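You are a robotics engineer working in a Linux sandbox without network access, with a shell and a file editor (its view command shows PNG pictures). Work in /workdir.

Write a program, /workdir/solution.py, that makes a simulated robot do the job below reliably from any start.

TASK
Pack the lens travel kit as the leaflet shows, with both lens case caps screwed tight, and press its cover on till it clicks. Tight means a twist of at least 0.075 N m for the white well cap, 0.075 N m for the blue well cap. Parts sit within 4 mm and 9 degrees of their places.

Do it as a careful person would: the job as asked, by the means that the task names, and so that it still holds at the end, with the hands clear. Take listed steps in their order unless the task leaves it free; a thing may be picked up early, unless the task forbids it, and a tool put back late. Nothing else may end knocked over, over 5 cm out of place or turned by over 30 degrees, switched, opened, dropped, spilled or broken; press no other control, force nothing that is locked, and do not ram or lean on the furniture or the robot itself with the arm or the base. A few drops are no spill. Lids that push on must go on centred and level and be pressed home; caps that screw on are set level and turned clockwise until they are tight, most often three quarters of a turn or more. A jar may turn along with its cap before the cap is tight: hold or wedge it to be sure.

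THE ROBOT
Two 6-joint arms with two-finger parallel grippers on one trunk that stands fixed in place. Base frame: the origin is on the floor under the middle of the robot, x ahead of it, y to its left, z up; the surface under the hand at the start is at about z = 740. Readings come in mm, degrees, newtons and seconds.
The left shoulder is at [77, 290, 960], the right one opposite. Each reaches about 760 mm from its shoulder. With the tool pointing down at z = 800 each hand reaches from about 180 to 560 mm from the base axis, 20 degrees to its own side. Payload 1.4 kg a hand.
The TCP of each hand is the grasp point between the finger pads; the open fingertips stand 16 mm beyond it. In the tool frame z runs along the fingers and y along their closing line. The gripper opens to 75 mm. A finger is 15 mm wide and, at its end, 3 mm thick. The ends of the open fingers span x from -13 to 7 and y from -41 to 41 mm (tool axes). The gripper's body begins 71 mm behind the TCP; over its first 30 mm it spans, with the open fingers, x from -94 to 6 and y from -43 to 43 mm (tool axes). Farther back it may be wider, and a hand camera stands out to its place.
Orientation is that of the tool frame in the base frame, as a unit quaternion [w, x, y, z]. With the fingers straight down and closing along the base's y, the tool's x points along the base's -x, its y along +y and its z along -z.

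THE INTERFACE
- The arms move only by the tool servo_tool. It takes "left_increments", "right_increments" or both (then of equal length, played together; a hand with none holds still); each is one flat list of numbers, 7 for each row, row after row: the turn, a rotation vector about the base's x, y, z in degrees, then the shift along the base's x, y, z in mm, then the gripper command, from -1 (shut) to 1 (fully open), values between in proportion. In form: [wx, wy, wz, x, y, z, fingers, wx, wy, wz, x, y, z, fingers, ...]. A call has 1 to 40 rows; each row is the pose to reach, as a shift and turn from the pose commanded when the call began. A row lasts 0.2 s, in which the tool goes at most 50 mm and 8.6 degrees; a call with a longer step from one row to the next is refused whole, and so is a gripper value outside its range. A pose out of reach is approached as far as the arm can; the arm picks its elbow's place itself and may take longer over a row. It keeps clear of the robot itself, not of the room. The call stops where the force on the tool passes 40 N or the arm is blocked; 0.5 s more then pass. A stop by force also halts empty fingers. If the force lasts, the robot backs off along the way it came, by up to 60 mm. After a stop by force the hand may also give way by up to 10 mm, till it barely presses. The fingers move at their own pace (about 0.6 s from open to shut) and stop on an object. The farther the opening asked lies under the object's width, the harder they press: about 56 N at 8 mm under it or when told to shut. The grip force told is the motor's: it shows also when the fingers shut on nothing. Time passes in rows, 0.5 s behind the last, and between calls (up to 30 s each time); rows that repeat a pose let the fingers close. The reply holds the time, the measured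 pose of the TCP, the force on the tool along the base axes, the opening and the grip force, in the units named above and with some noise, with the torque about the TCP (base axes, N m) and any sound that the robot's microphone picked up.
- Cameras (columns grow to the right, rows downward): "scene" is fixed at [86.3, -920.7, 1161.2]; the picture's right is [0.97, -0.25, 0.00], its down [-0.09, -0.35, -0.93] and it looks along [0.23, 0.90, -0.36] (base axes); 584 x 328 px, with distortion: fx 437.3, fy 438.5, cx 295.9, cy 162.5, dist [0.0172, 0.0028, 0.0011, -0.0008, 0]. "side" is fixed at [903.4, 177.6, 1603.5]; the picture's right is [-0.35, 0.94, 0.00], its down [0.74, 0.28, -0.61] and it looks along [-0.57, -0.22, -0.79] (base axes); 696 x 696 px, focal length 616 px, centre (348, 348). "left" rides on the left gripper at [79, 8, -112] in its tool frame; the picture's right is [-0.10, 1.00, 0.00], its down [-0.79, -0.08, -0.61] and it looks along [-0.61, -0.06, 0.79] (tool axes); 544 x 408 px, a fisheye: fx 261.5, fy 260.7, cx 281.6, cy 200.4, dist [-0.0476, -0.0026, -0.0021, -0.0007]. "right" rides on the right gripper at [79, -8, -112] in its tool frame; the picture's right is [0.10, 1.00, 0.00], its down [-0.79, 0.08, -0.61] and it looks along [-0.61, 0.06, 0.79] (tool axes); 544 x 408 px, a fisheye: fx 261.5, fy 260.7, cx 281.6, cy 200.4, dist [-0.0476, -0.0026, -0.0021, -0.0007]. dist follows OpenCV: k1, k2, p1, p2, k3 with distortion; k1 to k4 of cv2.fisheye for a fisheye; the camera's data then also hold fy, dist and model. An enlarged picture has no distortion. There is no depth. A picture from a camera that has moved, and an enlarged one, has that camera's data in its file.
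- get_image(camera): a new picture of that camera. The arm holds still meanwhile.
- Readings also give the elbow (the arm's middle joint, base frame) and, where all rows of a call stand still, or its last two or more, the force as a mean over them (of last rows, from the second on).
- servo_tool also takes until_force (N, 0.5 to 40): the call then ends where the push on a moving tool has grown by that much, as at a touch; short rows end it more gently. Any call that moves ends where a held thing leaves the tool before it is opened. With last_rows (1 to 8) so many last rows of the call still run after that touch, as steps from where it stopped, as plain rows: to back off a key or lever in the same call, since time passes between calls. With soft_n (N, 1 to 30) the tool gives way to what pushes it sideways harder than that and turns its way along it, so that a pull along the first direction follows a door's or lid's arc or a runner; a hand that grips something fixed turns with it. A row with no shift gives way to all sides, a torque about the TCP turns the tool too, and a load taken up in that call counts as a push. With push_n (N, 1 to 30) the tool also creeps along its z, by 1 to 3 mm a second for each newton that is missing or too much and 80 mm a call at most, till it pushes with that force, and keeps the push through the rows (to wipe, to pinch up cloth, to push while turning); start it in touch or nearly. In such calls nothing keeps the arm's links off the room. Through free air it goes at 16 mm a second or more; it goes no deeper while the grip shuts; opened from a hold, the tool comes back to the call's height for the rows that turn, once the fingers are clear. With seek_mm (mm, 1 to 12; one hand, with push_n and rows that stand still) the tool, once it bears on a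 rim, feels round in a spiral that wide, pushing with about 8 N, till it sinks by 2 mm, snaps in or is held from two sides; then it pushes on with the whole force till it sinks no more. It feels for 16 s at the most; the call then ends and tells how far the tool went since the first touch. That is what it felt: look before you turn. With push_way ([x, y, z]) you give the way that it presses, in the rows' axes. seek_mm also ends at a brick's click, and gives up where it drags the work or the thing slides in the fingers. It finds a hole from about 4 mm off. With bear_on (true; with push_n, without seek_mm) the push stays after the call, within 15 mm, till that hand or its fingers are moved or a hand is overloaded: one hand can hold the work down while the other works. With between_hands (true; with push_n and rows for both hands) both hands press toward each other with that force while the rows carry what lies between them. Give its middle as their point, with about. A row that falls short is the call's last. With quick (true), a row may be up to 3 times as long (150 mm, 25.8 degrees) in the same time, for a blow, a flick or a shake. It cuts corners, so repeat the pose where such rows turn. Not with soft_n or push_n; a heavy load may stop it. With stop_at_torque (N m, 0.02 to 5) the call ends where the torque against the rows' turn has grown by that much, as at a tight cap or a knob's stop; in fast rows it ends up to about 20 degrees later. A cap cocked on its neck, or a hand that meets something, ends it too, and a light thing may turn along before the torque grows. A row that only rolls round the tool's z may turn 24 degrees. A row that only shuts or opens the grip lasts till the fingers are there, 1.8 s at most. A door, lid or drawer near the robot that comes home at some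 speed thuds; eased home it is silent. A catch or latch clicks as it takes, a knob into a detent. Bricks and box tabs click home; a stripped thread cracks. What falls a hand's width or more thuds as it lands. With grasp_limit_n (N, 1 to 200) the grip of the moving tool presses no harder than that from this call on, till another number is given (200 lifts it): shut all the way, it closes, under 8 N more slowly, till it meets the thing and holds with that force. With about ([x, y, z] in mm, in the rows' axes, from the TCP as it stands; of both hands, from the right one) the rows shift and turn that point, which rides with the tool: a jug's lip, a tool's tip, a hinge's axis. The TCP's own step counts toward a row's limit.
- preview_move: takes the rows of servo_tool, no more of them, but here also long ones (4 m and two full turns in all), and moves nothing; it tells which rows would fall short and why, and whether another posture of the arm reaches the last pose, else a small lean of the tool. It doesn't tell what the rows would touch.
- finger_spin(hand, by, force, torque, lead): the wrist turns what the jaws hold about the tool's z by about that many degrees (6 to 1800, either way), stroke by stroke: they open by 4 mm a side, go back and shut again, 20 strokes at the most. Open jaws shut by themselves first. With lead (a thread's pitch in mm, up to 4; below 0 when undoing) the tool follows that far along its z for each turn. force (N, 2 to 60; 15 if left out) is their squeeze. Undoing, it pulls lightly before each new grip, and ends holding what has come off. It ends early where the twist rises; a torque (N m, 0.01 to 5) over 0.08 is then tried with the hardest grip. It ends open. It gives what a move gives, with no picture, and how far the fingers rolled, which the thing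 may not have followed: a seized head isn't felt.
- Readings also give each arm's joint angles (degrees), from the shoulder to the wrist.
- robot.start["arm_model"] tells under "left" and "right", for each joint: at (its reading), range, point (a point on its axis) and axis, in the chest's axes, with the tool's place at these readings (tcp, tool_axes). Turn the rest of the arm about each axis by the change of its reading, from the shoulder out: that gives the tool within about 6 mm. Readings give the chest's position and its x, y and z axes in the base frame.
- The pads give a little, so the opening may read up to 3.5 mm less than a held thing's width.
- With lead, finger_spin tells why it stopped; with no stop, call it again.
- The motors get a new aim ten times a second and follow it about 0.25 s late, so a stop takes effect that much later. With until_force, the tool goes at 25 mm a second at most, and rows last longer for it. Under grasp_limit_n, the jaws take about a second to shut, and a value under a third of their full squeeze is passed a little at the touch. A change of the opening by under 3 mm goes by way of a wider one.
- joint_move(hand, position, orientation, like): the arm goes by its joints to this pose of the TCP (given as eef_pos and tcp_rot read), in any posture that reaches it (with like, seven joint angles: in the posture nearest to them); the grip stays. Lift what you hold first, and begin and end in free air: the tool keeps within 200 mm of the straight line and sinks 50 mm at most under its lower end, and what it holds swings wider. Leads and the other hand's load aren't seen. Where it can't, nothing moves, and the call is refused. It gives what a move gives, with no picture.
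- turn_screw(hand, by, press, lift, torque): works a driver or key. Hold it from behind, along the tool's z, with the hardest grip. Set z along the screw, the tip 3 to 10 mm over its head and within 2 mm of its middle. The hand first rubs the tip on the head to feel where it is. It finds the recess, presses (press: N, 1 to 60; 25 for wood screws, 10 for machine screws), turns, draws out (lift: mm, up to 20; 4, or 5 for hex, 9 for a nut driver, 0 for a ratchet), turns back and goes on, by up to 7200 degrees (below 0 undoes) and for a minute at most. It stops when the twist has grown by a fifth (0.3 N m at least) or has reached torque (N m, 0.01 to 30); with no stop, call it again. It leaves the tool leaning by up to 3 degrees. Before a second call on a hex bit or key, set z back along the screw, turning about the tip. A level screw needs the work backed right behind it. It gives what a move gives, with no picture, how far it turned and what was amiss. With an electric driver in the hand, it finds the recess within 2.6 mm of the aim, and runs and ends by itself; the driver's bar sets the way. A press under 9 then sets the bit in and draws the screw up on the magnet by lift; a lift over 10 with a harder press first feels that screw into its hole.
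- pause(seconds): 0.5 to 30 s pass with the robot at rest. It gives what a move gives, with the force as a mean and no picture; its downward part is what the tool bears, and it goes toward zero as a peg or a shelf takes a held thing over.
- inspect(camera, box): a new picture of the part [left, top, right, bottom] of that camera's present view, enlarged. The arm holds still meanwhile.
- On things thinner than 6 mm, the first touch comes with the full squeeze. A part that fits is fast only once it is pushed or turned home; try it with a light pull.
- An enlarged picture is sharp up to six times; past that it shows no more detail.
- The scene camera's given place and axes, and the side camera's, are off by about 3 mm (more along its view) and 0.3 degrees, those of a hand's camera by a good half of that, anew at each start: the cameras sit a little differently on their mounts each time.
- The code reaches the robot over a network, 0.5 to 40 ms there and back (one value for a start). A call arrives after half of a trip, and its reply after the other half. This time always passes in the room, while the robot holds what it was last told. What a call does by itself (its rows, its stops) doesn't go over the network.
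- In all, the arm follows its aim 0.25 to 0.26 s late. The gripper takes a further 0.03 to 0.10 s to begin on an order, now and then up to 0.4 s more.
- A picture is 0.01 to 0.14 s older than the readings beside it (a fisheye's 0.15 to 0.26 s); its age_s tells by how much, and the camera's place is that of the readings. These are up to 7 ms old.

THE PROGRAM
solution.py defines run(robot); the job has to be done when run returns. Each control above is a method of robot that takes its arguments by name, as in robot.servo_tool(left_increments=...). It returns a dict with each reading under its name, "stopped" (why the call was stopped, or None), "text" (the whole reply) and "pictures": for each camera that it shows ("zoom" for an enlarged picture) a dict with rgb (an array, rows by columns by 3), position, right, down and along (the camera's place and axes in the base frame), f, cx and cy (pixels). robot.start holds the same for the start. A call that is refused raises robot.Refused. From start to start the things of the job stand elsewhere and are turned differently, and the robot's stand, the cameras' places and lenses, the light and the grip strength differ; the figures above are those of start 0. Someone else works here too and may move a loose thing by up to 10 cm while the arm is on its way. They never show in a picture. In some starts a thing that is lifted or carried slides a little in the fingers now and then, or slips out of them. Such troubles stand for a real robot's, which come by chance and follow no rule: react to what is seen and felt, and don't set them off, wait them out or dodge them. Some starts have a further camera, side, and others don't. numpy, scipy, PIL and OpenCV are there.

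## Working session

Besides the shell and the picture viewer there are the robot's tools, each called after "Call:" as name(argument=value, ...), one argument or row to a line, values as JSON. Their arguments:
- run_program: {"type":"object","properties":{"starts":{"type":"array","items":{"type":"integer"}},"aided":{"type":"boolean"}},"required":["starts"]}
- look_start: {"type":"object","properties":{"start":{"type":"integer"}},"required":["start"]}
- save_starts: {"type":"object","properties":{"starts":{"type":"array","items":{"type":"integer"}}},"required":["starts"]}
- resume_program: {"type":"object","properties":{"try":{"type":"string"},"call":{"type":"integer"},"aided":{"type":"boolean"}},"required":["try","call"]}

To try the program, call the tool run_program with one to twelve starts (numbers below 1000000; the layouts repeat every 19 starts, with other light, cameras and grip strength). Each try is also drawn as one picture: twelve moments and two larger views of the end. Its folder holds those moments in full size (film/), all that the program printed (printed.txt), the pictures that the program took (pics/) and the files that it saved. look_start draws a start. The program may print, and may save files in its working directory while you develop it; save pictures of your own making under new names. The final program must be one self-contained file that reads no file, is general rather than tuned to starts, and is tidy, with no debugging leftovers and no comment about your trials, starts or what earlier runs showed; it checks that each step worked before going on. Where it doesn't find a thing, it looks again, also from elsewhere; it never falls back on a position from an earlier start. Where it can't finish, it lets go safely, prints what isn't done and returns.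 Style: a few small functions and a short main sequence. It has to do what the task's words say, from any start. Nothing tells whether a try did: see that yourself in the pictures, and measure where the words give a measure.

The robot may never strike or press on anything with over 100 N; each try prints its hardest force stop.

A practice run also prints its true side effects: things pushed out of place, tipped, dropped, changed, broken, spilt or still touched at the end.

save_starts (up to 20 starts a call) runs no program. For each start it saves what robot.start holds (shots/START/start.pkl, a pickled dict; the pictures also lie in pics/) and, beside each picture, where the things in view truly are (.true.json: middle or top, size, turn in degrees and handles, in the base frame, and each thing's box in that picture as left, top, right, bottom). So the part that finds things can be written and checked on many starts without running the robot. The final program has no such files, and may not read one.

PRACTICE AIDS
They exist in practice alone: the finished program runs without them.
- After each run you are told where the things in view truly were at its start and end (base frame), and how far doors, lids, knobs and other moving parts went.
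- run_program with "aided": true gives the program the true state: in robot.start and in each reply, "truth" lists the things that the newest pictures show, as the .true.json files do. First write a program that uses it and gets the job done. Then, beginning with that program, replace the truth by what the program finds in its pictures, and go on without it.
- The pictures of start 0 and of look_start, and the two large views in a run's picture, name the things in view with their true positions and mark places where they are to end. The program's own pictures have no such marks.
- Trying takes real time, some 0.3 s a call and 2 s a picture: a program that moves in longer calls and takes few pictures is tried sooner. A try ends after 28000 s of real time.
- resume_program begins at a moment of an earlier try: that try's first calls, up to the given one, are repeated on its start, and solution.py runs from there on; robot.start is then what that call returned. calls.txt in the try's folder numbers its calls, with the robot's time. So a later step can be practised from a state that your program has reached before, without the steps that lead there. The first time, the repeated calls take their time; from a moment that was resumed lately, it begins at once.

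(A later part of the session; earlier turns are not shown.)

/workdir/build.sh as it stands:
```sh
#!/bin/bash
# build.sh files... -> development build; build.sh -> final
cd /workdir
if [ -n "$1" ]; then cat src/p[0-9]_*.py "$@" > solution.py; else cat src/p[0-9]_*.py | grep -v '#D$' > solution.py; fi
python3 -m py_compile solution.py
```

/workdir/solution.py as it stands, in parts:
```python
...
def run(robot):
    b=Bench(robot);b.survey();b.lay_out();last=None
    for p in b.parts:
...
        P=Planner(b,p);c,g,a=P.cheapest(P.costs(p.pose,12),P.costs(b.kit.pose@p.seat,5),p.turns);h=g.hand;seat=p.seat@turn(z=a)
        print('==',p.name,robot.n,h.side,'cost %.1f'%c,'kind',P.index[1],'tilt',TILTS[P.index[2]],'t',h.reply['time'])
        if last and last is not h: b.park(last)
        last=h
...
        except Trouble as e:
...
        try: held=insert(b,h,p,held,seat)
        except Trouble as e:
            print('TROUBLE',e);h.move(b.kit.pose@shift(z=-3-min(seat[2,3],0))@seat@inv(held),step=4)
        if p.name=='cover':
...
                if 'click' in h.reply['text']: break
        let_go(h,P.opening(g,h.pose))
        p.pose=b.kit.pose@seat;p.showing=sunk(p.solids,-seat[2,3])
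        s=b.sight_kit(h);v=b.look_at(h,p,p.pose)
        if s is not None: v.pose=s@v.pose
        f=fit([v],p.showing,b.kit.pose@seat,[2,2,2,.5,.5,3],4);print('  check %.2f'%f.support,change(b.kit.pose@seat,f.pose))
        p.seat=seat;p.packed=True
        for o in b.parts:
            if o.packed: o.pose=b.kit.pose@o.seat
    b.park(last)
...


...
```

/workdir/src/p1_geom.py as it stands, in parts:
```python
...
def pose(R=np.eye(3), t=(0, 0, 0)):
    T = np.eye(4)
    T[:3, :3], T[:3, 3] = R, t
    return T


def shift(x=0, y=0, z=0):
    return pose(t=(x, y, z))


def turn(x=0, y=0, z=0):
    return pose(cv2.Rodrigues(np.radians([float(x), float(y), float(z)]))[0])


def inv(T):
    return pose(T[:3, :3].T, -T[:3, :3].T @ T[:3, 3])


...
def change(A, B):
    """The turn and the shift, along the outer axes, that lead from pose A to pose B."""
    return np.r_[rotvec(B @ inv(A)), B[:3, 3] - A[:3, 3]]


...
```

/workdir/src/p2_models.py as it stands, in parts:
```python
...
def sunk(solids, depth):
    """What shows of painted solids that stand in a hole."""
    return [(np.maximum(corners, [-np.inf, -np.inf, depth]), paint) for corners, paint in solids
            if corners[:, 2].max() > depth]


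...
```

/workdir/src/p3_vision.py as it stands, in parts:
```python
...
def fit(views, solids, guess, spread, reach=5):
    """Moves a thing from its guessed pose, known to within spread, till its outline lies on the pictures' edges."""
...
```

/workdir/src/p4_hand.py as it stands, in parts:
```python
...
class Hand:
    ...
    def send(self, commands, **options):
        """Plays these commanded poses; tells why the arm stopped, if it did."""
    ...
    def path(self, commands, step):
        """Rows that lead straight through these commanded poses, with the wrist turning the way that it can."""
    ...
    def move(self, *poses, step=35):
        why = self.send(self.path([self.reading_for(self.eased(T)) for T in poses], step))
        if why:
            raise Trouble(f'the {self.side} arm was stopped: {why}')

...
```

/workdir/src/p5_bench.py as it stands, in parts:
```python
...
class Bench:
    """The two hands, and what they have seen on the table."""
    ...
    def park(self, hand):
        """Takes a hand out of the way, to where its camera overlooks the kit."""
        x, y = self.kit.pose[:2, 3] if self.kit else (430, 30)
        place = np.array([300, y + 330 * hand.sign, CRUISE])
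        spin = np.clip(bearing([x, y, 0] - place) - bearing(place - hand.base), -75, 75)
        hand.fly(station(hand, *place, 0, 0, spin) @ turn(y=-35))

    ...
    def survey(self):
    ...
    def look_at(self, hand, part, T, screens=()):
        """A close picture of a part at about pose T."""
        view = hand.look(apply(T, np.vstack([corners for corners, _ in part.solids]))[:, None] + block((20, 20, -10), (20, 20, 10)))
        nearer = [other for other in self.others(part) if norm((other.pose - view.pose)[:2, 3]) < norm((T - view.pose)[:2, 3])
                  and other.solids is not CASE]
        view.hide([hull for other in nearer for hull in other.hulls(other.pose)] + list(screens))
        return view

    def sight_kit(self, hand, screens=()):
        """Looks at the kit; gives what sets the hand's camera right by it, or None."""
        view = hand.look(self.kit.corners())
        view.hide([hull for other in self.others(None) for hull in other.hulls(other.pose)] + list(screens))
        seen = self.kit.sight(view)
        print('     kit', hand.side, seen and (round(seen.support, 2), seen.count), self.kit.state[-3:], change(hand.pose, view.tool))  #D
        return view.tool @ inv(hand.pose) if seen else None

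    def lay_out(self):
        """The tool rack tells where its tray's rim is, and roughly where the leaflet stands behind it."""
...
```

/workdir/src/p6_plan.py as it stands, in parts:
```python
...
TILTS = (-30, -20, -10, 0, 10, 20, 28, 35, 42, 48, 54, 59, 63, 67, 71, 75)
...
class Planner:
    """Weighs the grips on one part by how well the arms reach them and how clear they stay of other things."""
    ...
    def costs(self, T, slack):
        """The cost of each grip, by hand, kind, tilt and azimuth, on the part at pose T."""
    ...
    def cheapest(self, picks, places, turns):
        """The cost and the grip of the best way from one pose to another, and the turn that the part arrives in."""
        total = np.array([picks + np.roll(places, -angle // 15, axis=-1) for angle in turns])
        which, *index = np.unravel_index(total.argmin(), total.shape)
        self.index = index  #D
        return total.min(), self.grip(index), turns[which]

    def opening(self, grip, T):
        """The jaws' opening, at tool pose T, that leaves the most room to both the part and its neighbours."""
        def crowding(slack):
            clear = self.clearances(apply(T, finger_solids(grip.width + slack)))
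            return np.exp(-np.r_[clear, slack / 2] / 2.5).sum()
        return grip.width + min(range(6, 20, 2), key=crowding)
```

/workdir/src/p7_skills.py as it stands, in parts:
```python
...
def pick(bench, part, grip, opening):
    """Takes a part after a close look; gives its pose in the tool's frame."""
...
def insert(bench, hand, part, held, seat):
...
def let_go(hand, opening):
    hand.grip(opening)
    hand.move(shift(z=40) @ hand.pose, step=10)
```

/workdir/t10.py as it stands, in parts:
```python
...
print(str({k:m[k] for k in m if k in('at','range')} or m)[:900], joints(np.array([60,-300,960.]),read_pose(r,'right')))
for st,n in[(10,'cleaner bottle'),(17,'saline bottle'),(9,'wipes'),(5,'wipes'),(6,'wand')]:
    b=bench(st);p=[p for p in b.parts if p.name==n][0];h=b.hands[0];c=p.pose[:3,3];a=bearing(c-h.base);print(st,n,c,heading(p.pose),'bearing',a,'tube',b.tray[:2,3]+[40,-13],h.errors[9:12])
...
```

```bash
cd /workdir
cat > e9.py <<'E'
def run(robot):
    b=Bench(robot);b.survey();b.lay_out();last=None
    for p in b.parts:
        if p.name not in('mirror','wipes','wand','cleaner bottle','cover'): continue
        P=Planner(b,p);c,g,a=P.cheapest(P.costs(p.pose,12),P.costs(b.kit.pose@p.seat,5),p.turns);h=g.hand;seat=p.seat@turn(z=a)
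        print('==',p.name,robot.n,h.side,'cost %.1f'%c,'kind',P.index[1],'tilt',TILTS[P.index[2]],'t',h.reply['time'])
        if last and last is not h: b.park(last)
        last=h
        try: held=pick(b,p,g,P.opening(g,p.pose@g.tool))
        except Trouble as e:
            print('TROUBLE',e);let_go(h,g.width+10);continue
        try: held=insert(b,h,p,held,seat)
        except Trouble as e:
            print('TROUBLE',e);h.move(b.kit.pose@shift(z=-3-min(seat[2,3],0))@seat@inv(held),step=4)
        if p.name=='cover':
            for k in range(5):
                h.send(h.path([shift(z=-5)@h.command],3));print('  press',robot.n,change(b.kit.pose@seat,h.pose@held),h.reply[h.side+'_force'])
                if 'click' in h.reply['text']: break
        let_go(h,P.opening(g,h.pose))
        p.pose=b.kit.pose@seat;p.showing=sunk(p.solids,-seat[2,3])
        s=b.sight_kit(h);v=b.look_at(h,p,p.pose)
        if s is not None: v.pose=s@v.pose
        f=fit([v],p.showing,b.kit.pose@seat,[2,2,2,.5,.5,3],4);print('  check %.2f'%f.support,change(b.kit.pose@seat,f.pose))
        p.seat=seat;p.packed=True
        for o in b.parts:
            if o.packed: o.pose=b.kit.pose@o.seat
    b.park(last)
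    for h in b.hands: b.sight_kit(h)
E
./build.sh e9.py rec.py
```

```text
(no output)
```

Call:
run_program(
  starts=[0,6,1],
  aided=true,
)

```text
start 0: the program ran to its end; ended at 256 s after 174 calls; force stops 0; side effects: none; picture: runs/020_start0/film.png
truly, at the start (base frame, mm): travel kit base middle [443.0, -10.0, 752.0], turned 178.0 degrees; blue lens blister middle [361.0, 384.0, 769.0], turned -93.0 degrees; purple lens blister middle [359.0, 340.0, 769.0], turned -93.0 degrees; purple lens blister middle [357.0, 296.0, 769.0], turned -93.0 degrees; blue lens blister middle [353.0, 208.0, 769.0], turned -93.0 degrees; purple lens blister middle [309.0, 386.0, 769.0], turned -93.0 degrees; blue lens blister middle [307.0, 342.0, 769.0], turned -93.0 degrees; blue lens blister middle [303.0, 255.0, 769.0], turned -93.0 degrees; purple lens blister middle [301.0, 211.0, 769.0], turned -93.0 degrees; sealed solution bottle middle [553.0, -191.0, 779.0], turned 4.0 degrees; sealed saline bottle middle [286.0, -194.0, 779.0], turned -115.0 degrees; sealed cleaner bottle middle [465.0, -451.0, 775.0], turned 105.0 degrees; sealed drops bottle middle [536.0, -300.0, 774.0], turned -173.0 degrees; tweezers tube middle [465.0, -283.0, 779.0], turned -90.0 degrees; lens wand middle [465.0, -348.0, 774.0], turned -90.0 degrees; pocket mirror middle [465.0, -203.0, 778.0], turned -90.0 degrees
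truly, at the end (base frame, mm): travel kit base middle [443.0, -10.0, 752.0], turned 178.0 degrees; blue lens blister middle [361.0, 384.0, 769.0], turned -93.0 degrees; purple lens blister middle [359.0, 340.0, 769.0], turned -93.0 degrees; purple lens blister middle [357.0, 296.0, 769.0], turned -93.0 degrees; blue lens blister middle [353.0, 208.0, 769.0], turned -93.0 degrees; purple lens blister middle [309.0, 386.0, 769.0], turned -93.0 degrees; blue lens blister middle [307.0, 342.0, 769.0], turned -93.0 degrees; blue lens blister middle [303.0, 255.0, 769.0], turned -93.0 degrees; purple lens blister middle [301.0, 211.0, 769.0], turned -93.0 degrees; sealed solution bottle middle [553.0, -191.0, 779.0], turned 4.0 degrees; sealed saline bottle middle [286.0, -194.0, 779.0], turned -115.0 degrees; sealed cleaner bottle middle [429.0, -58.0, 781.0], turned 148.0 degrees; sealed drops bottle middle [536.0, -300.0, 774.0], turned -173.0 degrees; tweezers tube middle [465.0, -283.0, 779.0], turned -90.0 degrees; lens wand middle [357.0, -22.0, 774.0], turned 133.0 degrees; pocket mirror middle [401.0, -24.0, 778.0], turned 178.0 degrees





















































































































































































































































































































































































































































































































































































































































































































































































































































































































































































































































































































































































































































































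



















































































































































































































































































































































































































































































































































































































































































































































































































































































































































































































































































































































































































































































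calls 174 real 483 cpu 35

start 6: the program ran to its end; ended at 235 s after 161 calls; force stops 0; side effects: none; picture: runs/020_start6/film.png
truly, at the start (base frame, mm): travel kit base middle [365.0, 96.0, 752.0], turned 167.0 degrees; blue lens blister middle [363.0, 435.0, 769.0], turned -90.0 degrees; purple lens blister middle [363.0, 391.0, 769.0], turned -90.0 degrees; purple lens blister middle [363.0, 347.0, 769.0], turned -90.0 degrees; blue lens blister middle [363.0, 259.0, 769.0], turned -90.0 degrees; purple lens blister middle [311.0, 435.0, 769.0], turned -90.0 degrees; blue lens blister middle [311.0, 391.0, 769.0], turned -90.0 degrees; blue lens blister middle [311.0, 303.0, 769.0], turned -90.0 degrees; purple lens blister middle [311.0, 259.0, 769.0], turned -90.0 degrees; sealed solution bottle middle [432.0, -304.0, 779.0], turned 89.0 degrees; sealed saline bottle middle [540.0, -181.0, 779.0], turned -131.0 degrees; sealed cleaner bottle middle [586.0, -394.0, 775.0], turned -17.0 degrees; sealed drops bottle middle [322.0, -356.0, 770.0], turned 57.0 degrees; tweezers tube middle [465.0, -233.0, 779.0], turned -90.0 degrees; lens wand middle [465.0, -298.0, 774.0], turned -90.0 degrees; pocket mirror middle [465.0, -153.0, 778.0], turned -90.0 degrees
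truly, at the end (base frame, mm): travel kit base middle [365.0, 96.0, 752.0], turned 167.0 degrees; blue lens blister middle [363.0, 435.0, 769.0], turned -90.0 degrees; purple lens blister middle [363.0, 391.0, 769.0], turned -90.0 degrees; purple lens blister middle [363.0, 347.0, 769.0], turned -90.0 degrees; blue lens blister middle [363.0, 259.0, 769.0], turned -90.0 degrees; purple lens blister middle [311.0, 435.0, 769.0], turned -90.0 degrees; blue lens blister middle [311.0, 391.0, 769.0], turned -90.0 degrees; blue lens blister middle [311.0, 303.0, 769.0], turned -90.0 degrees; purple lens blister middle [311.0, 259.0, 769.0], turned -90.0 degrees; sealed solution bottle middle [432.0, -304.0, 779.0], turned 89.0 degrees; sealed saline bottle middle [540.0, -181.0, 779.0], turned -131.0 degrees; sealed cleaner bottle middle [586.0, -394.0, 775.0], turned -17.0 degrees; sealed drops bottle middle [322.0, -356.0, 770.0], turned 57.0 degrees; tweezers tube middle [465.0, -233.0, 779.0], turned -90.0 degrees; lens wand middle [278.0, 100.0, 774.0], turned 47.0 degrees; pocket mirror middle [321.0, 90.0, 778.0], turned 167.0 degrees
























































































































































































































































































































































































































































































































































































































































































































































































































































































































































































































































































































































































































































































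
















































































































































































































































































































































































































































































































































































































































































































































































































































































































































































































































































































































































































































































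calls 161 real 441 cpu 36

start 1: the program ran to its end; ended at 247 s after 176 calls; force stops 0; side effects: none; picture: runs/020_start1/film.png
truly, at the start (base frame, mm): travel kit base middle [412.0, -75.0, 752.0], turned -99.0 degrees; blue lens blister middle [295.0, 288.0, 769.0], turned -86.0 degrees; purple lens blister middle [298.0, 245.0, 769.0], turned -86.0 degrees; purple lens blister middle [302.0, 201.0, 769.0], turned -86.0 degrees; blue lens blister middle [308.0, 113.0, 769.0], turned -86.0 degrees; purple lens blister middle [243.0, 285.0, 769.0], turned -86.0 degrees; blue lens blister middle [246.0, 241.0, 769.0], turned -86.0 degrees; blue lens blister middle [253.0, 153.0, 769.0], turned -86.0 degrees; purple lens blister middle [256.0, 109.0, 769.0], turned -86.0 degrees; sealed solution bottle middle [659.0, -378.0, 775.0], turned 111.0 degrees; sealed saline bottle middle [281.0, -201.0, 775.0], turned -108.0 degrees; sealed cleaner bottle middle [444.0, -224.0, 775.0], turned -88.0 degrees; sealed drops bottle middle [502.0, -461.0, 774.0], turned -81.0 degrees; tweezers tube middle [415.0, -383.0, 779.0], turned -90.0 degrees; lens wand middle [415.0, -448.0, 774.0], turned -90.0 degrees; pocket mirror middle [415.0, -303.0, 778.0], turned -90.0 degrees
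truly, at the end (base frame, mm): travel kit base middle [412.0, -75.0, 752.0], turned -99.0 degrees; blue lens blister middle [295.0, 288.0, 769.0], turned -86.0 degrees; purple lens blister middle [298.0, 245.0, 769.0], turned -86.0 degrees; purple lens blister middle [302.0, 201.0, 769.0], turned -86.0 degrees; blue lens blister middle [308.0, 113.0, 769.0], turned -86.0 degrees; purple lens blister middle [243.0, 285.0, 769.0], turned -86.0 degrees; blue lens blister middle [246.0, 241.0, 769.0], turned -86.0 degrees; blue lens blister middle [253.0, 153.0, 769.0], turned -86.0 degrees; purple lens blister middle [257.0, 109.0, 769.0], turned -86.0 degrees; sealed solution bottle middle [659.0, -378.0, 775.0], turned 111.0 degrees; sealed saline bottle middle [281.0, -201.0, 775.0], turned -108.0 degrees; sealed cleaner bottle middle [457.0, -94.0, 781.0], turned -97.0 degrees; sealed drops bottle middle [502.0, -461.0, 774.0], turned -81.0 degrees; tweezers tube middle [415.0, -383.0, 779.0], turned -90.0 degrees; lens wand middle [415.0, -162.0, 774.0], turned -69.0 degrees; pocket mirror middle [422.0, -119.0, 778.0], turned -99.0 degrees


















































































































































































































































































































































































































































































































































































































































































































































































































































































































































































































































































































































































































































































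






















































































































































































































































































































































































































































































































































































































































































































































































































































































































































































































































































































































































































































































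calls 176 real 475 cpu 36
```

```bash
cd /workdir; for d in runs/020*; do echo $d; grep . $d/printed.txt | grep -v ' kit \|settle\| gap ' | tr -s ' ' | sed -E 's/([0-9]\.[0-9])[0-9]/\1/g' | cut -c1-160 | head -100; done
```

```text
runs/020_start0
== mirror 53 right cost 0.1 kind 0 tilt 0 t 46.1
 pre 1.0 [-0.0 0. 0.5 -0.6 -1.5 0.6] z 745.0
 pre 0.9 [-0.0 0. 0.0 0.1 0.2 -0.2] z 744.7
 held 0.5 [ 0.3 -0.1 -0.0 0.6 -0.3 -0.0] [0.1 0.4 0.7 0.5 0.3 1.9]
 held 0.7 [-0.2 0.2 0.0 -0.5 0.1 0.9] [0.0 0.1 0.3 0.0 0.1 0.0]
 peck [0. 0.] [ 0.0 -0.1 -0. 0.4 0.4 -5.5]
 home [ 0.0 -0.2 -0. 0.3 0.7 -0.1]
 check 0.9 [ 0.7 0.8 0.1 -0.1 0.5 -1.1]
== wipes 75 right cost 2.3 kind 0 tilt 0 t 129.4
 pre 1.0 [-0.2 -0.0 -0.8 0.1 0.3 -2.0] z 739.4
 pre 0.9 [ 0.4 0.0 0.7 -0.1 0.4 1.1] z 740.5
 held 0.5 [ 1.0 0.5 -0.5 -1.2 0.8 -0.0] [0.7 2.8 0.7 0.8 0.3 1.8]
 held 0.7 [-0.1 -0.6 -0.3 0.8 -0.5 -0.8] [0.1 0.1 0.5 0.0 0.1 0.0]
 peck [0. 0.] [ 0.0 0.1 -0.1 0.3 0.1 -5.3]
 home [ 0.1 -0. -0.0 0.3 0.9 -0.3]
 check 0.7 [ 0.6 0.8 1.2 -0.1 0.9 -0.1]
== wand 97 right cost 1.3 kind 0 tilt 0 t 151.8
 pre 1.0 [ 0.1 0.1 -0. -0.8 0.0 0.7] z 747.7
 pre 0.9 [-0.0 0.0 0. 0.3 0.0 -0.2] z 747.4
 held 0.9 [-0.0 -0.2 0. 1.4 -0.3 -3.1] [0.1 0.1 0.0 0.2 0.0 0.4]
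 held 0.8 [ 0.3 0.2 -0. 0.5 -0.2 -0.1] [0.0 0.0 0.0 0.0 0.0 0.0]
 peck [0. 0.] [-0.2 -0.1 -0.2 -0.2 1.0 -2.5]
 peck [ 0.1 -0.6] [ 0.0 -0.3 0.3 -0.1 0.5 -6.3]
 home [-0.0 -0.3 0.2 0.6 0.5 -1.4 ]
 check 0.8 [-0.2 -0.2 -0.1 0.3 0.2 -1.1]
== cleaner bottle 120 right cost 0.1 kind 0 tilt 0 t 181.6
 pre 0.9 [-0.3 0.1 0. -1.3 -1.8 -1.9] z 738.9
 pre 0.8 [-0.0 0.0 0. 0.2 -0.3 0.1] z 739.1
 held 0.8 [ 0.1 1.0 -0. 0.0 -1.1 1.3] [0.1 0.1 0.0 0.0 0.1 0.3]
 held 0.9 [-0.1 -0.3 0. -0.1 0.6 -1.3] [0.1 0.1 0.0 0.0 0.0 0.1]
 peck [0. 0.] [-0.1 -0.0 0.2 -0.8 0.0 -7.4 ]
 home [ 0.0 -0.2 0.2 0.0 0.3 -0.6]
 check 0.8 [ 1. 0.2 -0.0 -0.4 0.2 -0.7]
== cover 142 left cost 0.5 kind 0 tilt 10 t 79.8
 pre 0.8 [-0.0 0.0 -0.1 -0.1 -3.7 3.9 ] z 749.1
 pre 0.8 [-0.1 -0. 0.0 0.3 0.5 -2.9] z 746.2
 held 1.0 [-0.5 -1.6 -0.0 2.1 -1.0 -1.3] [0.7 0.7 0.2 1.7 0.9 0.7]
 held 0.6 [ 0.8 -1.2 -0.1 3.1 1.1 1.6] [0.3 0.1 0.1 0.2 0.5 0.1]
 peck [0. 0.] [-0.7 0.1 -0.2 -0.5 0.9 3.0]
 TEXT 161 servo_tool ['heard: snap']
 peck [ 0.3 -0.5] [-0.2 0.6 -0.2 -1.5 0.0 -7.1 ]
 home [-0.5 0.5 -0.2 -2.7 -0.8 2. ]
 press 163 [-0.5 0.4 -0.2 -2.5 -0.7 1.9] [3.7, -2.9, 6.7]
 press 164 [-0.5 0.4 -0.2 -2.5 -0.8 1.7] [8.6, -5.4, 9.1]
 press 165 [-0.7 0.0 -0.2 -2.1 -1.1 1.5] [2.5, -1.8, 9.0]
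 press 166 [-0.8 -0.0 -0.2 -2.0 -1.2 1.2] [-0.2, -0.5, 9.4]
 press 167 [-0.8 -0.1 -0.2 -1.7 -1.1 1.1] [4.8, -3.0, 12.7]
 check 1.0 [ 1.0 0.5 -0.2 -0.2 0.5 0.9 ]
calls 174 real 483 cpu 35 
runs/020_start1
== mirror 53 right cost 0.0 kind 0 tilt 0 t 48.7
 pre 1.0 [-0.0 0.0 -0. -0.3 -1.2 0.3] z 746.1
 pre 0.6 [-0. 0.0 -0. 0.4 -0.0 -0.4] z 745.6
 held 0.6 [ 0.1 -0.1 3.0 -0.5 -0.1 -0.6] [0.1 0.6 0.8 0.5 0.3 1.9 ]
 held 0.8 [ 0.0 0.0 -3.2 -0.2 0.5 1.1] [0.1 0.3 0.2 0.3 0.1 0.2]
 peck [0. 0.] [-0.0 -0.1 -0.0 -0.1 0.2 -6.7]
 home [-0.0 -0.1 -0.1 0.9 0.5 -0.2 ]
 check 0.9 [-0.0 0.4 0.2 0.2 -0.0 -0.8]
== wipes 75 right cost 0.9 kind 0 tilt 0 t 129.5
 pre 1.0 [-0.0 0.2 -0.2 -2.8 -0.8 -1.0] z 742.9
 pre 1.0 [ 0. 0.0 -0.0 -0.0 0.0 0.0] z 743.0
 held 0.9 [ 0.4 -0.4 1.0 0.0 -0.0 -0.8] [0.3 1.3 0.7 0.4 0.1 1.4]
 held 0.9 [-0.2 0.8 -0.8 0.8 -0.1 1.4 ] [0.1 0.2 0.2 0.1 0.0 0.1]
 peck [0. 0.] [ 0.2 -0.1 -0.0 0.7 -0.1 -2.7]
 peck [-0.4 0.0] [ 0.2 -0.1 -0.0 -0.6 0.3 -5.3]
 home [ 0.2 -0.2 -0.0 0.3 0.7 0.2]
 check 0.9 [-0.8 0.3 -0.3 0.0 -0.0 -1.3]
== wand 98 right cost 1.4 kind 0 tilt 0 t 161.0
 pre 1.0 [ 0.3 0.2 -0. -2.5 0.8 0.7] z 746.7
 pre 0.9 [-0.0 -0.0 -0. -0.1 0.1 0.8] z 747.6
 held 0.9 [ 0.3 -0.0 -0. -0.3 0.4 -3.3] [0.1 0.1 0.0 0.1 0.1 0.4]
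 held 0.8 [-0.0 0.2 -0. 0.9 0.2 0.0] [0.0 0.1 0.0 0.1 0.1 0.3]
 peck [0. 0.] [ 0.1 0.1 0.0 -0.3 0.7 -6.3 ]
 home [ 0.1 0.0 0.0 0.0 0.8 -1.2]
 check 0.9 [-0.0 0.2 0.1 -0.5 0.1 -1.5]
== cleaner bottle 121 right cost 0.2 kind 0 tilt 10 t 186.9
 pre 0.9 [ 0.0 -0.0 0. -1.1 0.7 -0.3] z 739.6
 pre 0.8 [ 0.0 -0. 0. 0.1 -0.3 -0.1 ] z 739.5
 held 0.9 [ 0.3 0.2 -0. -0.6 -0.7 0.3] [0.3 0.2 0.0 0.1 0.2 0.4]
 held 0.9 [-0.2 -0.0 -0. 0.2 0.8 -0.6] [0.2 0.2 0.0 0.1 0.1 0.1]
 peck [0. 0.] [ 0.1 0.3 0.2 -0.4 0.2 -6.3]
 home [ 0.1 0.1 0.1 -0.0 0.5 -0.5]
 check 0.8 [-0.4 -0.0 -0.0 -0.3 0.0 0.0]
== cover 144 left cost 0.8 kind 0 tilt 20 t 81.5
 pre 0.8 [ 0.0 -0. -0.3 1.8 0.9 1.8] z 747.2
 pre 0.8 [ 0.0 -0.2 -0. 0.4 -0.5 -2.4] z 744.8
 held 0.9 [ 0.0 0.8 0.0 -0.8 0.1 -0.6] [0.8 0.6 0.2 1.8 1.1 0.7 ]
 held 0.9 [-0.6 -0.0 -0. 0.2 -0.9 -0.3] [0.3 0.3 0.1 1.1 0.5 0.5]
 peck [0. 0.] [ 0.8 -0.0 0.1 -1.5 2.5 -1.1]
 peck [ 0.9 -1.5] [ 0.9 0. 0.0 0.2 0.9 -9.2]
 TEXT 164 servo_tool ['heard: snap']
 home [ 0.5 -0.0 0.1 0.0 1.2 -0.6]
 press 165 [ 0.2 -0.2 0.0 0.7 0.9 -0.8] [-5.2, 5.8, 3.5]
 press 166 [ 0.1 -0.3 0.1 0.6 0.6 -0.4] [4.3, -2.9, 7.4]
 press 167 [ 0.0 -0.4 0.0 0.7 0.4 -0.6] [3.6, -1.3, 8.5]
 press 168 [ 0.0 -0.5 0.0 0.6 0.3 -1.1] [0.0, 1.9, 8.7]
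 press 169 [-0.1 -0.6 0.0 0.9 -0.0 -0.9] [7.7, -5.2, 11.5]
 check 1.0 [ 0.4 -0.0 0.1 0.3 0.0 -0.6]
calls 176 real 475 cpu 36 
runs/020_start6
== mirror 53 right cost 0.1 kind 0 tilt 0 t 45.9
 pre 0.9 [-0.0 -0.2 -0.1 -0.4 -1.4 -0.2] z 744.2
 pre 0.9 [-0.0 0.0 0.0 0.2 -0.1 1.3] z 745.6
 held 0.9 [ 0.0 0.2 2.6 0.3 -0.1 -1.0] [0.1 0.5 0.1 0.5 0.0 1.8]
 held 0.9 [ 0.1 -0.1 -2.1 0.2 0.8 1.5] [0.0 0.1 0.1 0.0 0.0 0.0]
 peck [0. 0.] [ 0.0 -0.1 -0.1 -0.4 0.3 -5.9]
 home [ 0.0 -0.1 -0.1 -0.3 0.5 -0.9]
 check 0.9 [ 0.2 0.2 -0.3 -0.1 0.3 -0.3]
== wipes 75 right cost 1.0 kind 0 tilt 0 t 129.6
 pre 1.0 [ 0.1 0.3 -0.1 -2.0 -1.8 0.2] z 743.9
 pre 1.0 [ 0.0 0.0 -0.0 -0.1 0.1 -0.3] z 743.6
 held 0.8 [ 0.3 1.4 1.8 -0.1 1.4 -0.7 ] [0.6 2.6 0.3 0.5 0.1 1.3]
 held 0.7 [ 0.4 -2.0 -2.1 0.9 0.5 1.6] [0.0 0.1 0.4 0.0 0.1 0.0]
 peck [0. 0.] [ 0.1 0.3 -0.3 1.1 -0.3 -7.1 ]
 home [ 0.2 0.2 -0.2 0.2 0.1 -0.5]
 check 0.7 [ 0.6 1.0 0.1 0.1 0.5 -0.9]
== wand 97 right cost 0.8 kind 0 tilt 0 t 155.2
 pre 0.9 [-0.3 0.2 -0. -1.5 -3.2 1.9] z 748.5
 pre 0.6 [ 0.0 0.0 0. 0.5 -0.4 -1.6] z 746.9
 held 0.8 [-0.2 -0.0 0. 0.5 -0.5 -1.8] [0.0 0.1 0.0 0.1 0.0 0.4 ]
 held 0.8 [ 0.3 -0.3 -0. -0.4 0.2 1.2] [0.1 0.1 0.0 0.0 0.0 0.0]
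 peck [0. 0.] [ 0.3 0.0 -0.1 0.6 0.5 -6.6]
 home [ 0.1 -0.0 -0.1 0.4 1.4 -0.6]
 check 0.8 [-0.4 -0.9 -0.0 0.2 0.6 -1.4 ]
== cleaner bottle 122 right cost 0.5 kind 0 tilt -10 t 182.6
 pre 0.5 [-0.0 -0.1 0. 13.4 -0.2 1.0] z 744.9
 pre 0.3 [-0.0 -0.3 0. 0.3 -0.3 1.5] z 746.4
TROUBLE it is not where it was
== cover 128 left cost 0.1 kind 0 tilt 0 t 79.2
 pre 0.8 [-0.0 0.1 -0.3 2.0 -2.8 3.1] z 747.9
 pre 0.8 [-0.0 0.0 -0. -0.1 -0.3 1.1] z 749.0
 held 0.7 [ 0.8 0.0 -0.5 -0.2 0.9 -1.8] [0.3 1.2 0.3 1.6 0.5 0.7]
 held 0.9 [-2.9 -0.1 0.1 -1.8 -4.0 -5.1] [0.5 0.1 0.3 0.2 0.7 0.0]
 peck [0. 0.] [ 0.7 0.3 -0.1 -2.1 -1.0 -1.7]
 peck [1.3 0.6] [ 0.2 -0.0 -0.1 0.3 1.3 -7.6]
 home [ 0.1 0.0 -0.1 0.4 1.5 -0.2]
 press 150 [ 0.0 -0.2 -0.1 1.6 0.7 -1.3] [4.9, -3.5, 6.5]
 press 151 [ 0.0 -0.2 -0.1 1.7 0.7 -2.1] [1.0, -1.9, 7.3]
 TEXT 152 servo_tool ['heard: snap']
 press 152 [ 0.0 -0.3 -0.0 1.8 0.4 -3.3] [2.2, -2.7, 7.0]
 press 153 [ 0.0 -0.3 -0.0 1.7 0.5 -4.0] [0.4, -2.2, 11.0]
 press 154 [ 0.0 -0.3 -0.0 1.8 0.5 -4.3] [0.4, -1.8, 12.7]
 check 0.9 [ 0.1 -0.0 0.4 -0. 0.4 -0.6]
calls 161 real 441 cpu 36 
```

```bash
cd /workdir && ls && wc -l src/*.py && cat src/p1_geom.py src/p2_models.py
```

```text
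__pycache__
a1.py
a2.py
a3.py
a4.py
a5.py
build.sh
dv.py
e1.py
e10.py
e2.py
e3.py
e4.py
e5.py
e6.py
e7.py
e8.py
e9.py
exp_common.py
lib0.py
lst.py
mont.py
off.py
pics
rec.py
res.py
rp.py
runs
shots
solution.py
src
start0
sync.py
t1.py
t10.py
t2.py
t3.py
t4.py
t5.py
t6.py
t7.py
t8.py
t9.py
tmp
vis0.py
  121 src/p1_geom.py
  122 src/p2_models.py
  249 src/p3_vision.py
  203 src/p4_hand.py
  116 src/p5_bench.py
   64 src/p6_plan.py
   78 src/p7_skills.py
  953 total
"""Packs the lens travel kit. Lengths are in mm, angles in degrees, poses are 4 x 4 matrices."""
import collections
import itertools
import math
import time

import cv2
import numpy as np
from scipy.spatial.transform import Rotation


class Trouble(Exception):
    """A step did not work out."""


# ---------------------------------------------------------------- geometry

def pose(R=np.eye(3), t=(0, 0, 0)):
    T = np.eye(4)
    T[:3, :3], T[:3, 3] = R, t
    return T


def shift(x=0, y=0, z=0):
    return pose(t=(x, y, z))


def turn(x=0, y=0, z=0):
    return pose(cv2.Rodrigues(np.radians([float(x), float(y), float(z)]))[0])


def inv(T):
    return pose(T[:3, :3].T, -T[:3, :3].T @ T[:3, 3])


def rotvec(T):
    return np.degrees(Rotation.from_matrix(T[:3, :3]).as_rotvec())


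def apply(T, points):
    return np.asarray(points, float) @ T[:3, :3].T + T[:3, 3]


def norm(v):
    return np.linalg.norm(v, axis=-1)


def unit(v):
    return v / (norm(v)[..., None] + 1e-12)


def change(A, B):
    """The turn and the shift, along the outer axes, that lead from pose A to pose B."""
    return np.r_[rotvec(B @ inv(A)), B[:3, 3] - A[:3, 3]]


def changed(T, d):
    return pose((turn(*d[:3]) @ T)[:3, :3], T[:3, 3] + d[3:])


def bearing(v):
    return math.degrees(math.atan2(v[1], v[0]))


def heading(T):
    return bearing(T[:, 0])


def lean(T):
    return math.degrees(math.acos(np.clip(T[2, 2], -1, 1)))


def ramp(x, zero, one):
    return np.clip((x - zero) / (one - zero), 0, 1)


# ---------------------------------------------------------------- the arms

UPPER_ARM, FOREARM, FOREARM_BEND, WRIST, TOOL = 264.0, 252.24, 13.76, 73.8, np.array([44, 0, 166.5])
JOINT_LOW, JOINT_HIGH = np.array([-120, -40, 19, -85, -80, -114]), np.array([120, 110, 150, 85, 80, 114])
DOWN = turn(y=180)


def forward(base, q):
    """The tool's pose at joint angles q, for an arm whose first axis passes through base."""
    a = np.radians([q[1], q[1] + q[2] - FOREARM_BEND, q[1] + q[2] + q[3]])
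    links = np.array([UPPER_ARM, FOREARM, WRIST])
    wrist = shift(*base) @ turn(z=q[0]) @ shift(20 + links @ np.sin(a), 0, links @ np.cos(a))
    return wrist @ turn(y=q[1] + q[2] + q[3]) @ turn(x=q[4]) @ turn(z=q[5]) @ shift(*TOOL)


def joints(base, T):
    """The joint angles for tool pose T; the elbow comes out straight if T is too far."""
    w = T[:3, 3] - T[:3, :3] @ TOOL - base
    swing = math.degrees(math.atan2(w[1], w[0]))
    S = turn(z=-swing) @ T
    pitch = math.atan2(S[0, 2], S[2, 2]) % (2 * math.pi)
    r, z = math.hypot(w[0], w[1]) - 20 - WRIST * math.sin(pitch), w[2] - WRIST * math.cos(pitch)
    bend = math.acos(np.clip((r * r + z * z - UPPER_ARM ** 2 - FOREARM ** 2) / (2 * UPPER_ARM * FOREARM), -1, 1))
    shoulder = math.atan2(r, z) - math.atan2(FOREARM * math.sin(bend), UPPER_ARM + FOREARM * math.cos(bend))
    elbow = bend + math.radians(FOREARM_BEND)
    side, roll = -math.asin(np.clip(S[1, 2], -1, 1)), math.atan2(S[1, 0], S[1, 1])
    return np.r_[swing, np.degrees([shoulder, elbow, pitch - shoulder - elbow, side, roll])]


def leeway(q):
    return min((q - JOINT_LOW).min(), (JOINT_HIGH - q).min())


def true_pose(base, q, play, errors):
    """The tool's pose at the readings q, given the errors of the joints, the stand and the mount, and the sag."""
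    upper, fore, wrist, side = np.sin(np.radians([q[1], q[1] + q[2] - FOREARM_BEND, q[1] + q[2] + q[3], q[4]]))
    loads = np.array([-play, wrist + 1.6 * fore + 2.4 * upper, wrist + 1.6 * fore, wrist, -0.73 * side])
    arm = forward((0, 0, 0), q + errors[:6] + np.r_[loads * errors[18:], 0])
    return shift(*base + errors[9:12]) @ turn(*errors[6:9]) @ arm @ turn(*errors[12:15]) @ shift(*errors[15:18])


ERROR_MEAN = np.r_[np.zeros(7), -0.8, np.zeros(10), 0.11, 0.13, -0.09, 0.6, 1]
ERROR_SPREAD = np.r_[0.4, 0.4, 1, 2.5, 2.5, 1.5, 0.3, 0.4, 0.3, 8, 5, 3, 0.2, 0.2, 1, 2, 1.5, 2.5, 0.02, 0.04, 0.08, 0.2, 0.2]


# ---------------------------------------------------------------- what the things look like

def lathe(*rings, x=0, y=0):
    """Corners of a round solid through rings of (radius, height)."""
    angles = np.linspace(0, 2 * np.pi, 48, endpoint=False)
    return np.array([[x + r * math.cos(a), y + r * math.sin(a), z] for r, z in rings for a in angles])


def block(*levels, x=0, y=0, bevel=0):
    """Corners of a square solid through levels of (width, depth, height)."""
    return np.unique([[x + i * (w / 2 - b), y + j * (d / 2 - bevel + b), z]
                      for w, d, z in levels for i in (-1, 1) for j in (-1, 1) for b in (0, bevel)], axis=0)


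def sunk(solids, depth):
    """What shows of painted solids that stand in a hole."""
    return [(np.maximum(corners, [-np.inf, -np.inf, depth]), paint) for corners, paint in solids
            if corners[:, 2].max() > depth]


TABLE, TRAY, PLATE = 740, 744, 764
KIT_SIZE = np.array([216, 156, 24])
HUES = {'red': 0, 'orange': 22, 'brown': 25, 'yellow': 48, 'green': 130, 'teal': 180, 'blue': 218, 'violet': 265,
        'purple': 275, 'pink': 342}
PAINTS = ['none', 'clear', 'dark', 'white', *HUES]
RINGS = [(-78, 48, 18.2), (-33, 48, 18.2), (12, 48, 18.2), (52, 48, 15.2), (86, 52, 11.1), (86, 16, 10.1)]
COLUMN = [(18, 38, 12), (4, 29, 8), (-16, 29, 8), (-36, 29, 8), (-56, 29, 8), (-66, 30, 6)]
FIELDS = [(x, *field) for x in (-78, -30) for field in COLUMN] + [(42, 16, 51, 6), (30, -10, 37, 13)]
KIT_PRINT = ([(lathe((r, 0), x=x, y=y), 'dark') for x, y, r in RINGS]
             + [(block((w, d, 0), x=x, y=y), 'dark') for x, y, w, d in FIELDS])
FINGER = [(16, -7, 2.5), (1, -22, 4.9), (-14, -37, 8.2), (-29, -53, 14.8), (-54, -97, 24)]


def finger_solids(gap):
    """The fingers in the tool's frame, from cuts of (z, back edge, thickness)."""
    return [np.array([[x, side * (gap / 2 + y), z] for z, back, thick in cuts for x in (back, 6) for y in (0, thick)])
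            for cuts in zip(FINGER, FINGER[1:]) for side in (-1, 1)]


GRIPPER = [block((100, 86, -54), (100, 86, -101), x=-44), block((60, 60, -101), (60, 60, -240), x=-44),
           block((30, 44, -106), (30, 44, -136), x=87), block((100, 24, -110), (100, 24, -128), x=35)]


def blister(paint):
    return [(block((18, 5.5, 0), (28, 7, 6), (28, 7, 42), (26, 7, 45), (21, 5.5, 46), bevel=0.6), paint)]


def bottle(paint, radius=14, label=16, shoulder=44, neck=9.7):
    return [(lathe((radius - 1.5, 0), (radius, 1.5), (radius, label)), 'clear'),
            (lathe((radius, label), (radius, shoulder - 2)), paint),
            (lathe((radius, shoulder - 2), (radius, shoulder), (neck, shoulder + 4)), 'clear'),
            (lathe((neck, shoulder + 4), (neck, shoulder + 24), (neck - 1.3, shoulder + 26)), paint)]


def cap(paint):
    return [(lathe((16.15, 0), (16.15, 10), (15.1, 11)), paint)]


CASE = [(block((78.2, 32.4, 7.3)), 'white'), (lathe((12.8, 7.3), (12.8, 17.8), x=-23), 'clear'),
        (lathe((12.8, 7.3), (12.8, 17.8), x=23), 'blue')]
MIRROR = [(block((44, 4, 0), (50, 5, 4), (50, 5, 63), (48, 4, 64), bevel=0.4), 'blue')]
WIPES = [(block((36, 12, 0), (36, 12, 57), bevel=0.4), 'brown')]
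TUBE = [(lathe((6, 0), (7, 1.5), (7, 50)), 'clear'), (lathe((7, 50), (7, 65), (6, 66)), 'pink')]
WAND = [(lathe((5, 0), (6, 1.5), (6, 38), (3.2, 46)), 'red'), (lathe((2.3, 46), (2.3, 51)), 'clear'),
        (lathe((2.3, 51), (5.1, 57)), 'clear')]
HANDLE = [(block((55, 15, 73), (55, 15, 86.4), (50.4, 10.4, 88.7), bevel=2.2), 'teal')]
SHELL = [(block((212, 152, 0), (212, 152, 73)), 'clear')]


class Part:
    """A thing to pack: its looks, where it is gripped and where it goes. Its frame stands at its foot.

    core is a point that shows its paint from all sides; seat is its place, from the middle of the kit's top;
    grips are (x, height of the fingertips, width, directions of the tool's x); turns are those it may sit in.
    """

    def __init__(self, name, solids, paint, core, size, seat, grips, turns=(0,), racked=False):
        self.name, self.solids, self.paint, self.core, self.size = name, solids, paint, np.array(core), np.array(size)
        self.seat, self.grips, self.turns, self.racked = shift(*seat), grips, turns, racked
        self.showing, self.pose, self.packed = sunk(solids, 12 * racked), None, False

    def hulls(self, T):
        return [apply(T, corners) for corners, _ in self.showing + SHELL * (self.solids is HANDLE)]


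ROUND, FLAT, EDGE = range(0, 360, 15), (0, 180), (90, 270)


def leaflet_parts():
    """The parts in the leaflet's order."""
    parts = [Part('lens case', CASE, 'blue', (23, 0, 14), (79, 33, 18), (52, -48, -5),
                  [(-23, 9, 26, ROUND), (23, 9, 26, ROUND)])]
    for paint, x in (('white', 29), ('blue', 75)):
        parts.append(Part(paint + ' cap', cap(paint), paint, (0, 0, 10), (32.5, 32.5, 11), (x, -48, 4),
                          [(0, 2.5, 32.5, ROUND)], ROUND))
    for (paint, x), y in itertools.product((('blue', -78), ('purple', -30)), (4, -16, -36, -56)):
        parts.append(Part(paint + ' blister', blister(paint), paint, (0, 0, 43), (28, 7, 46), (x, y, -18),
                          [(0, 29, 7, FLAT), (0, 27, 28, EDGE)], racked=True))
    parts += [Part('mirror', MIRROR, 'blue', (0, 0, 63), (50, 5, 64), (42, 16, -18),
                   [(0, 45, 5, FLAT), (0, 45, 50, EDGE)], racked=True),
              Part('wipes', WIPES, 'brown', (0, 0, 54), (36, 12, 57), (30, -10, -18),
                   [(0, 39, 12, FLAT), (0, 39, 36, EDGE)], FLAT),
              Part('tweezers tube', TUBE, 'pink', (0, 0, 59), (14, 14, 66), (86, 52, -18),
                   [(0, 48, 14, ROUND)], ROUND, racked=True),
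              Part('wand', WAND, 'red', (0, 0, 28), (12, 12, 57), (86, 16, -18),
                   [(0, 23, 12, ROUND)], ROUND, racked=True)]
    for name, paint, x in (('solution', 'violet', -78), ('saline', 'green', -33), ('cleaner', 'orange', 12)):
        parts.append(Part(name + ' bottle', bottle(paint), paint, (0, 0, 61), (28, 28, 70), (x, 48, -18),
                          [(0, 51, 19.5, ROUND)], ROUND))
    parts.append(Part('drops bottle', bottle('yellow', 11, 6, 34, 6.6), 'yellow', (0, 0, 52), (22, 22, 60),
                      (52, 48, -18), [(0, 41, 13.2, ROUND)], ROUND))
    parts.append(Part('cover', HANDLE, 'teal', (0, 0, 82), (212, 152, 73), (0, 0, -10),
                      [(0, 75.5, 15, FLAT), (0, 75.5, 55, EDGE)], FLAT))
    return parts


def spare_parts():
    """The things that stay in their rack."""
    return [Part('green blister', blister('green'), 'green', (0, 0, 43), (28, 7, 46), (0, 0, 0), [], racked=True)
            for _ in range(2)]
```

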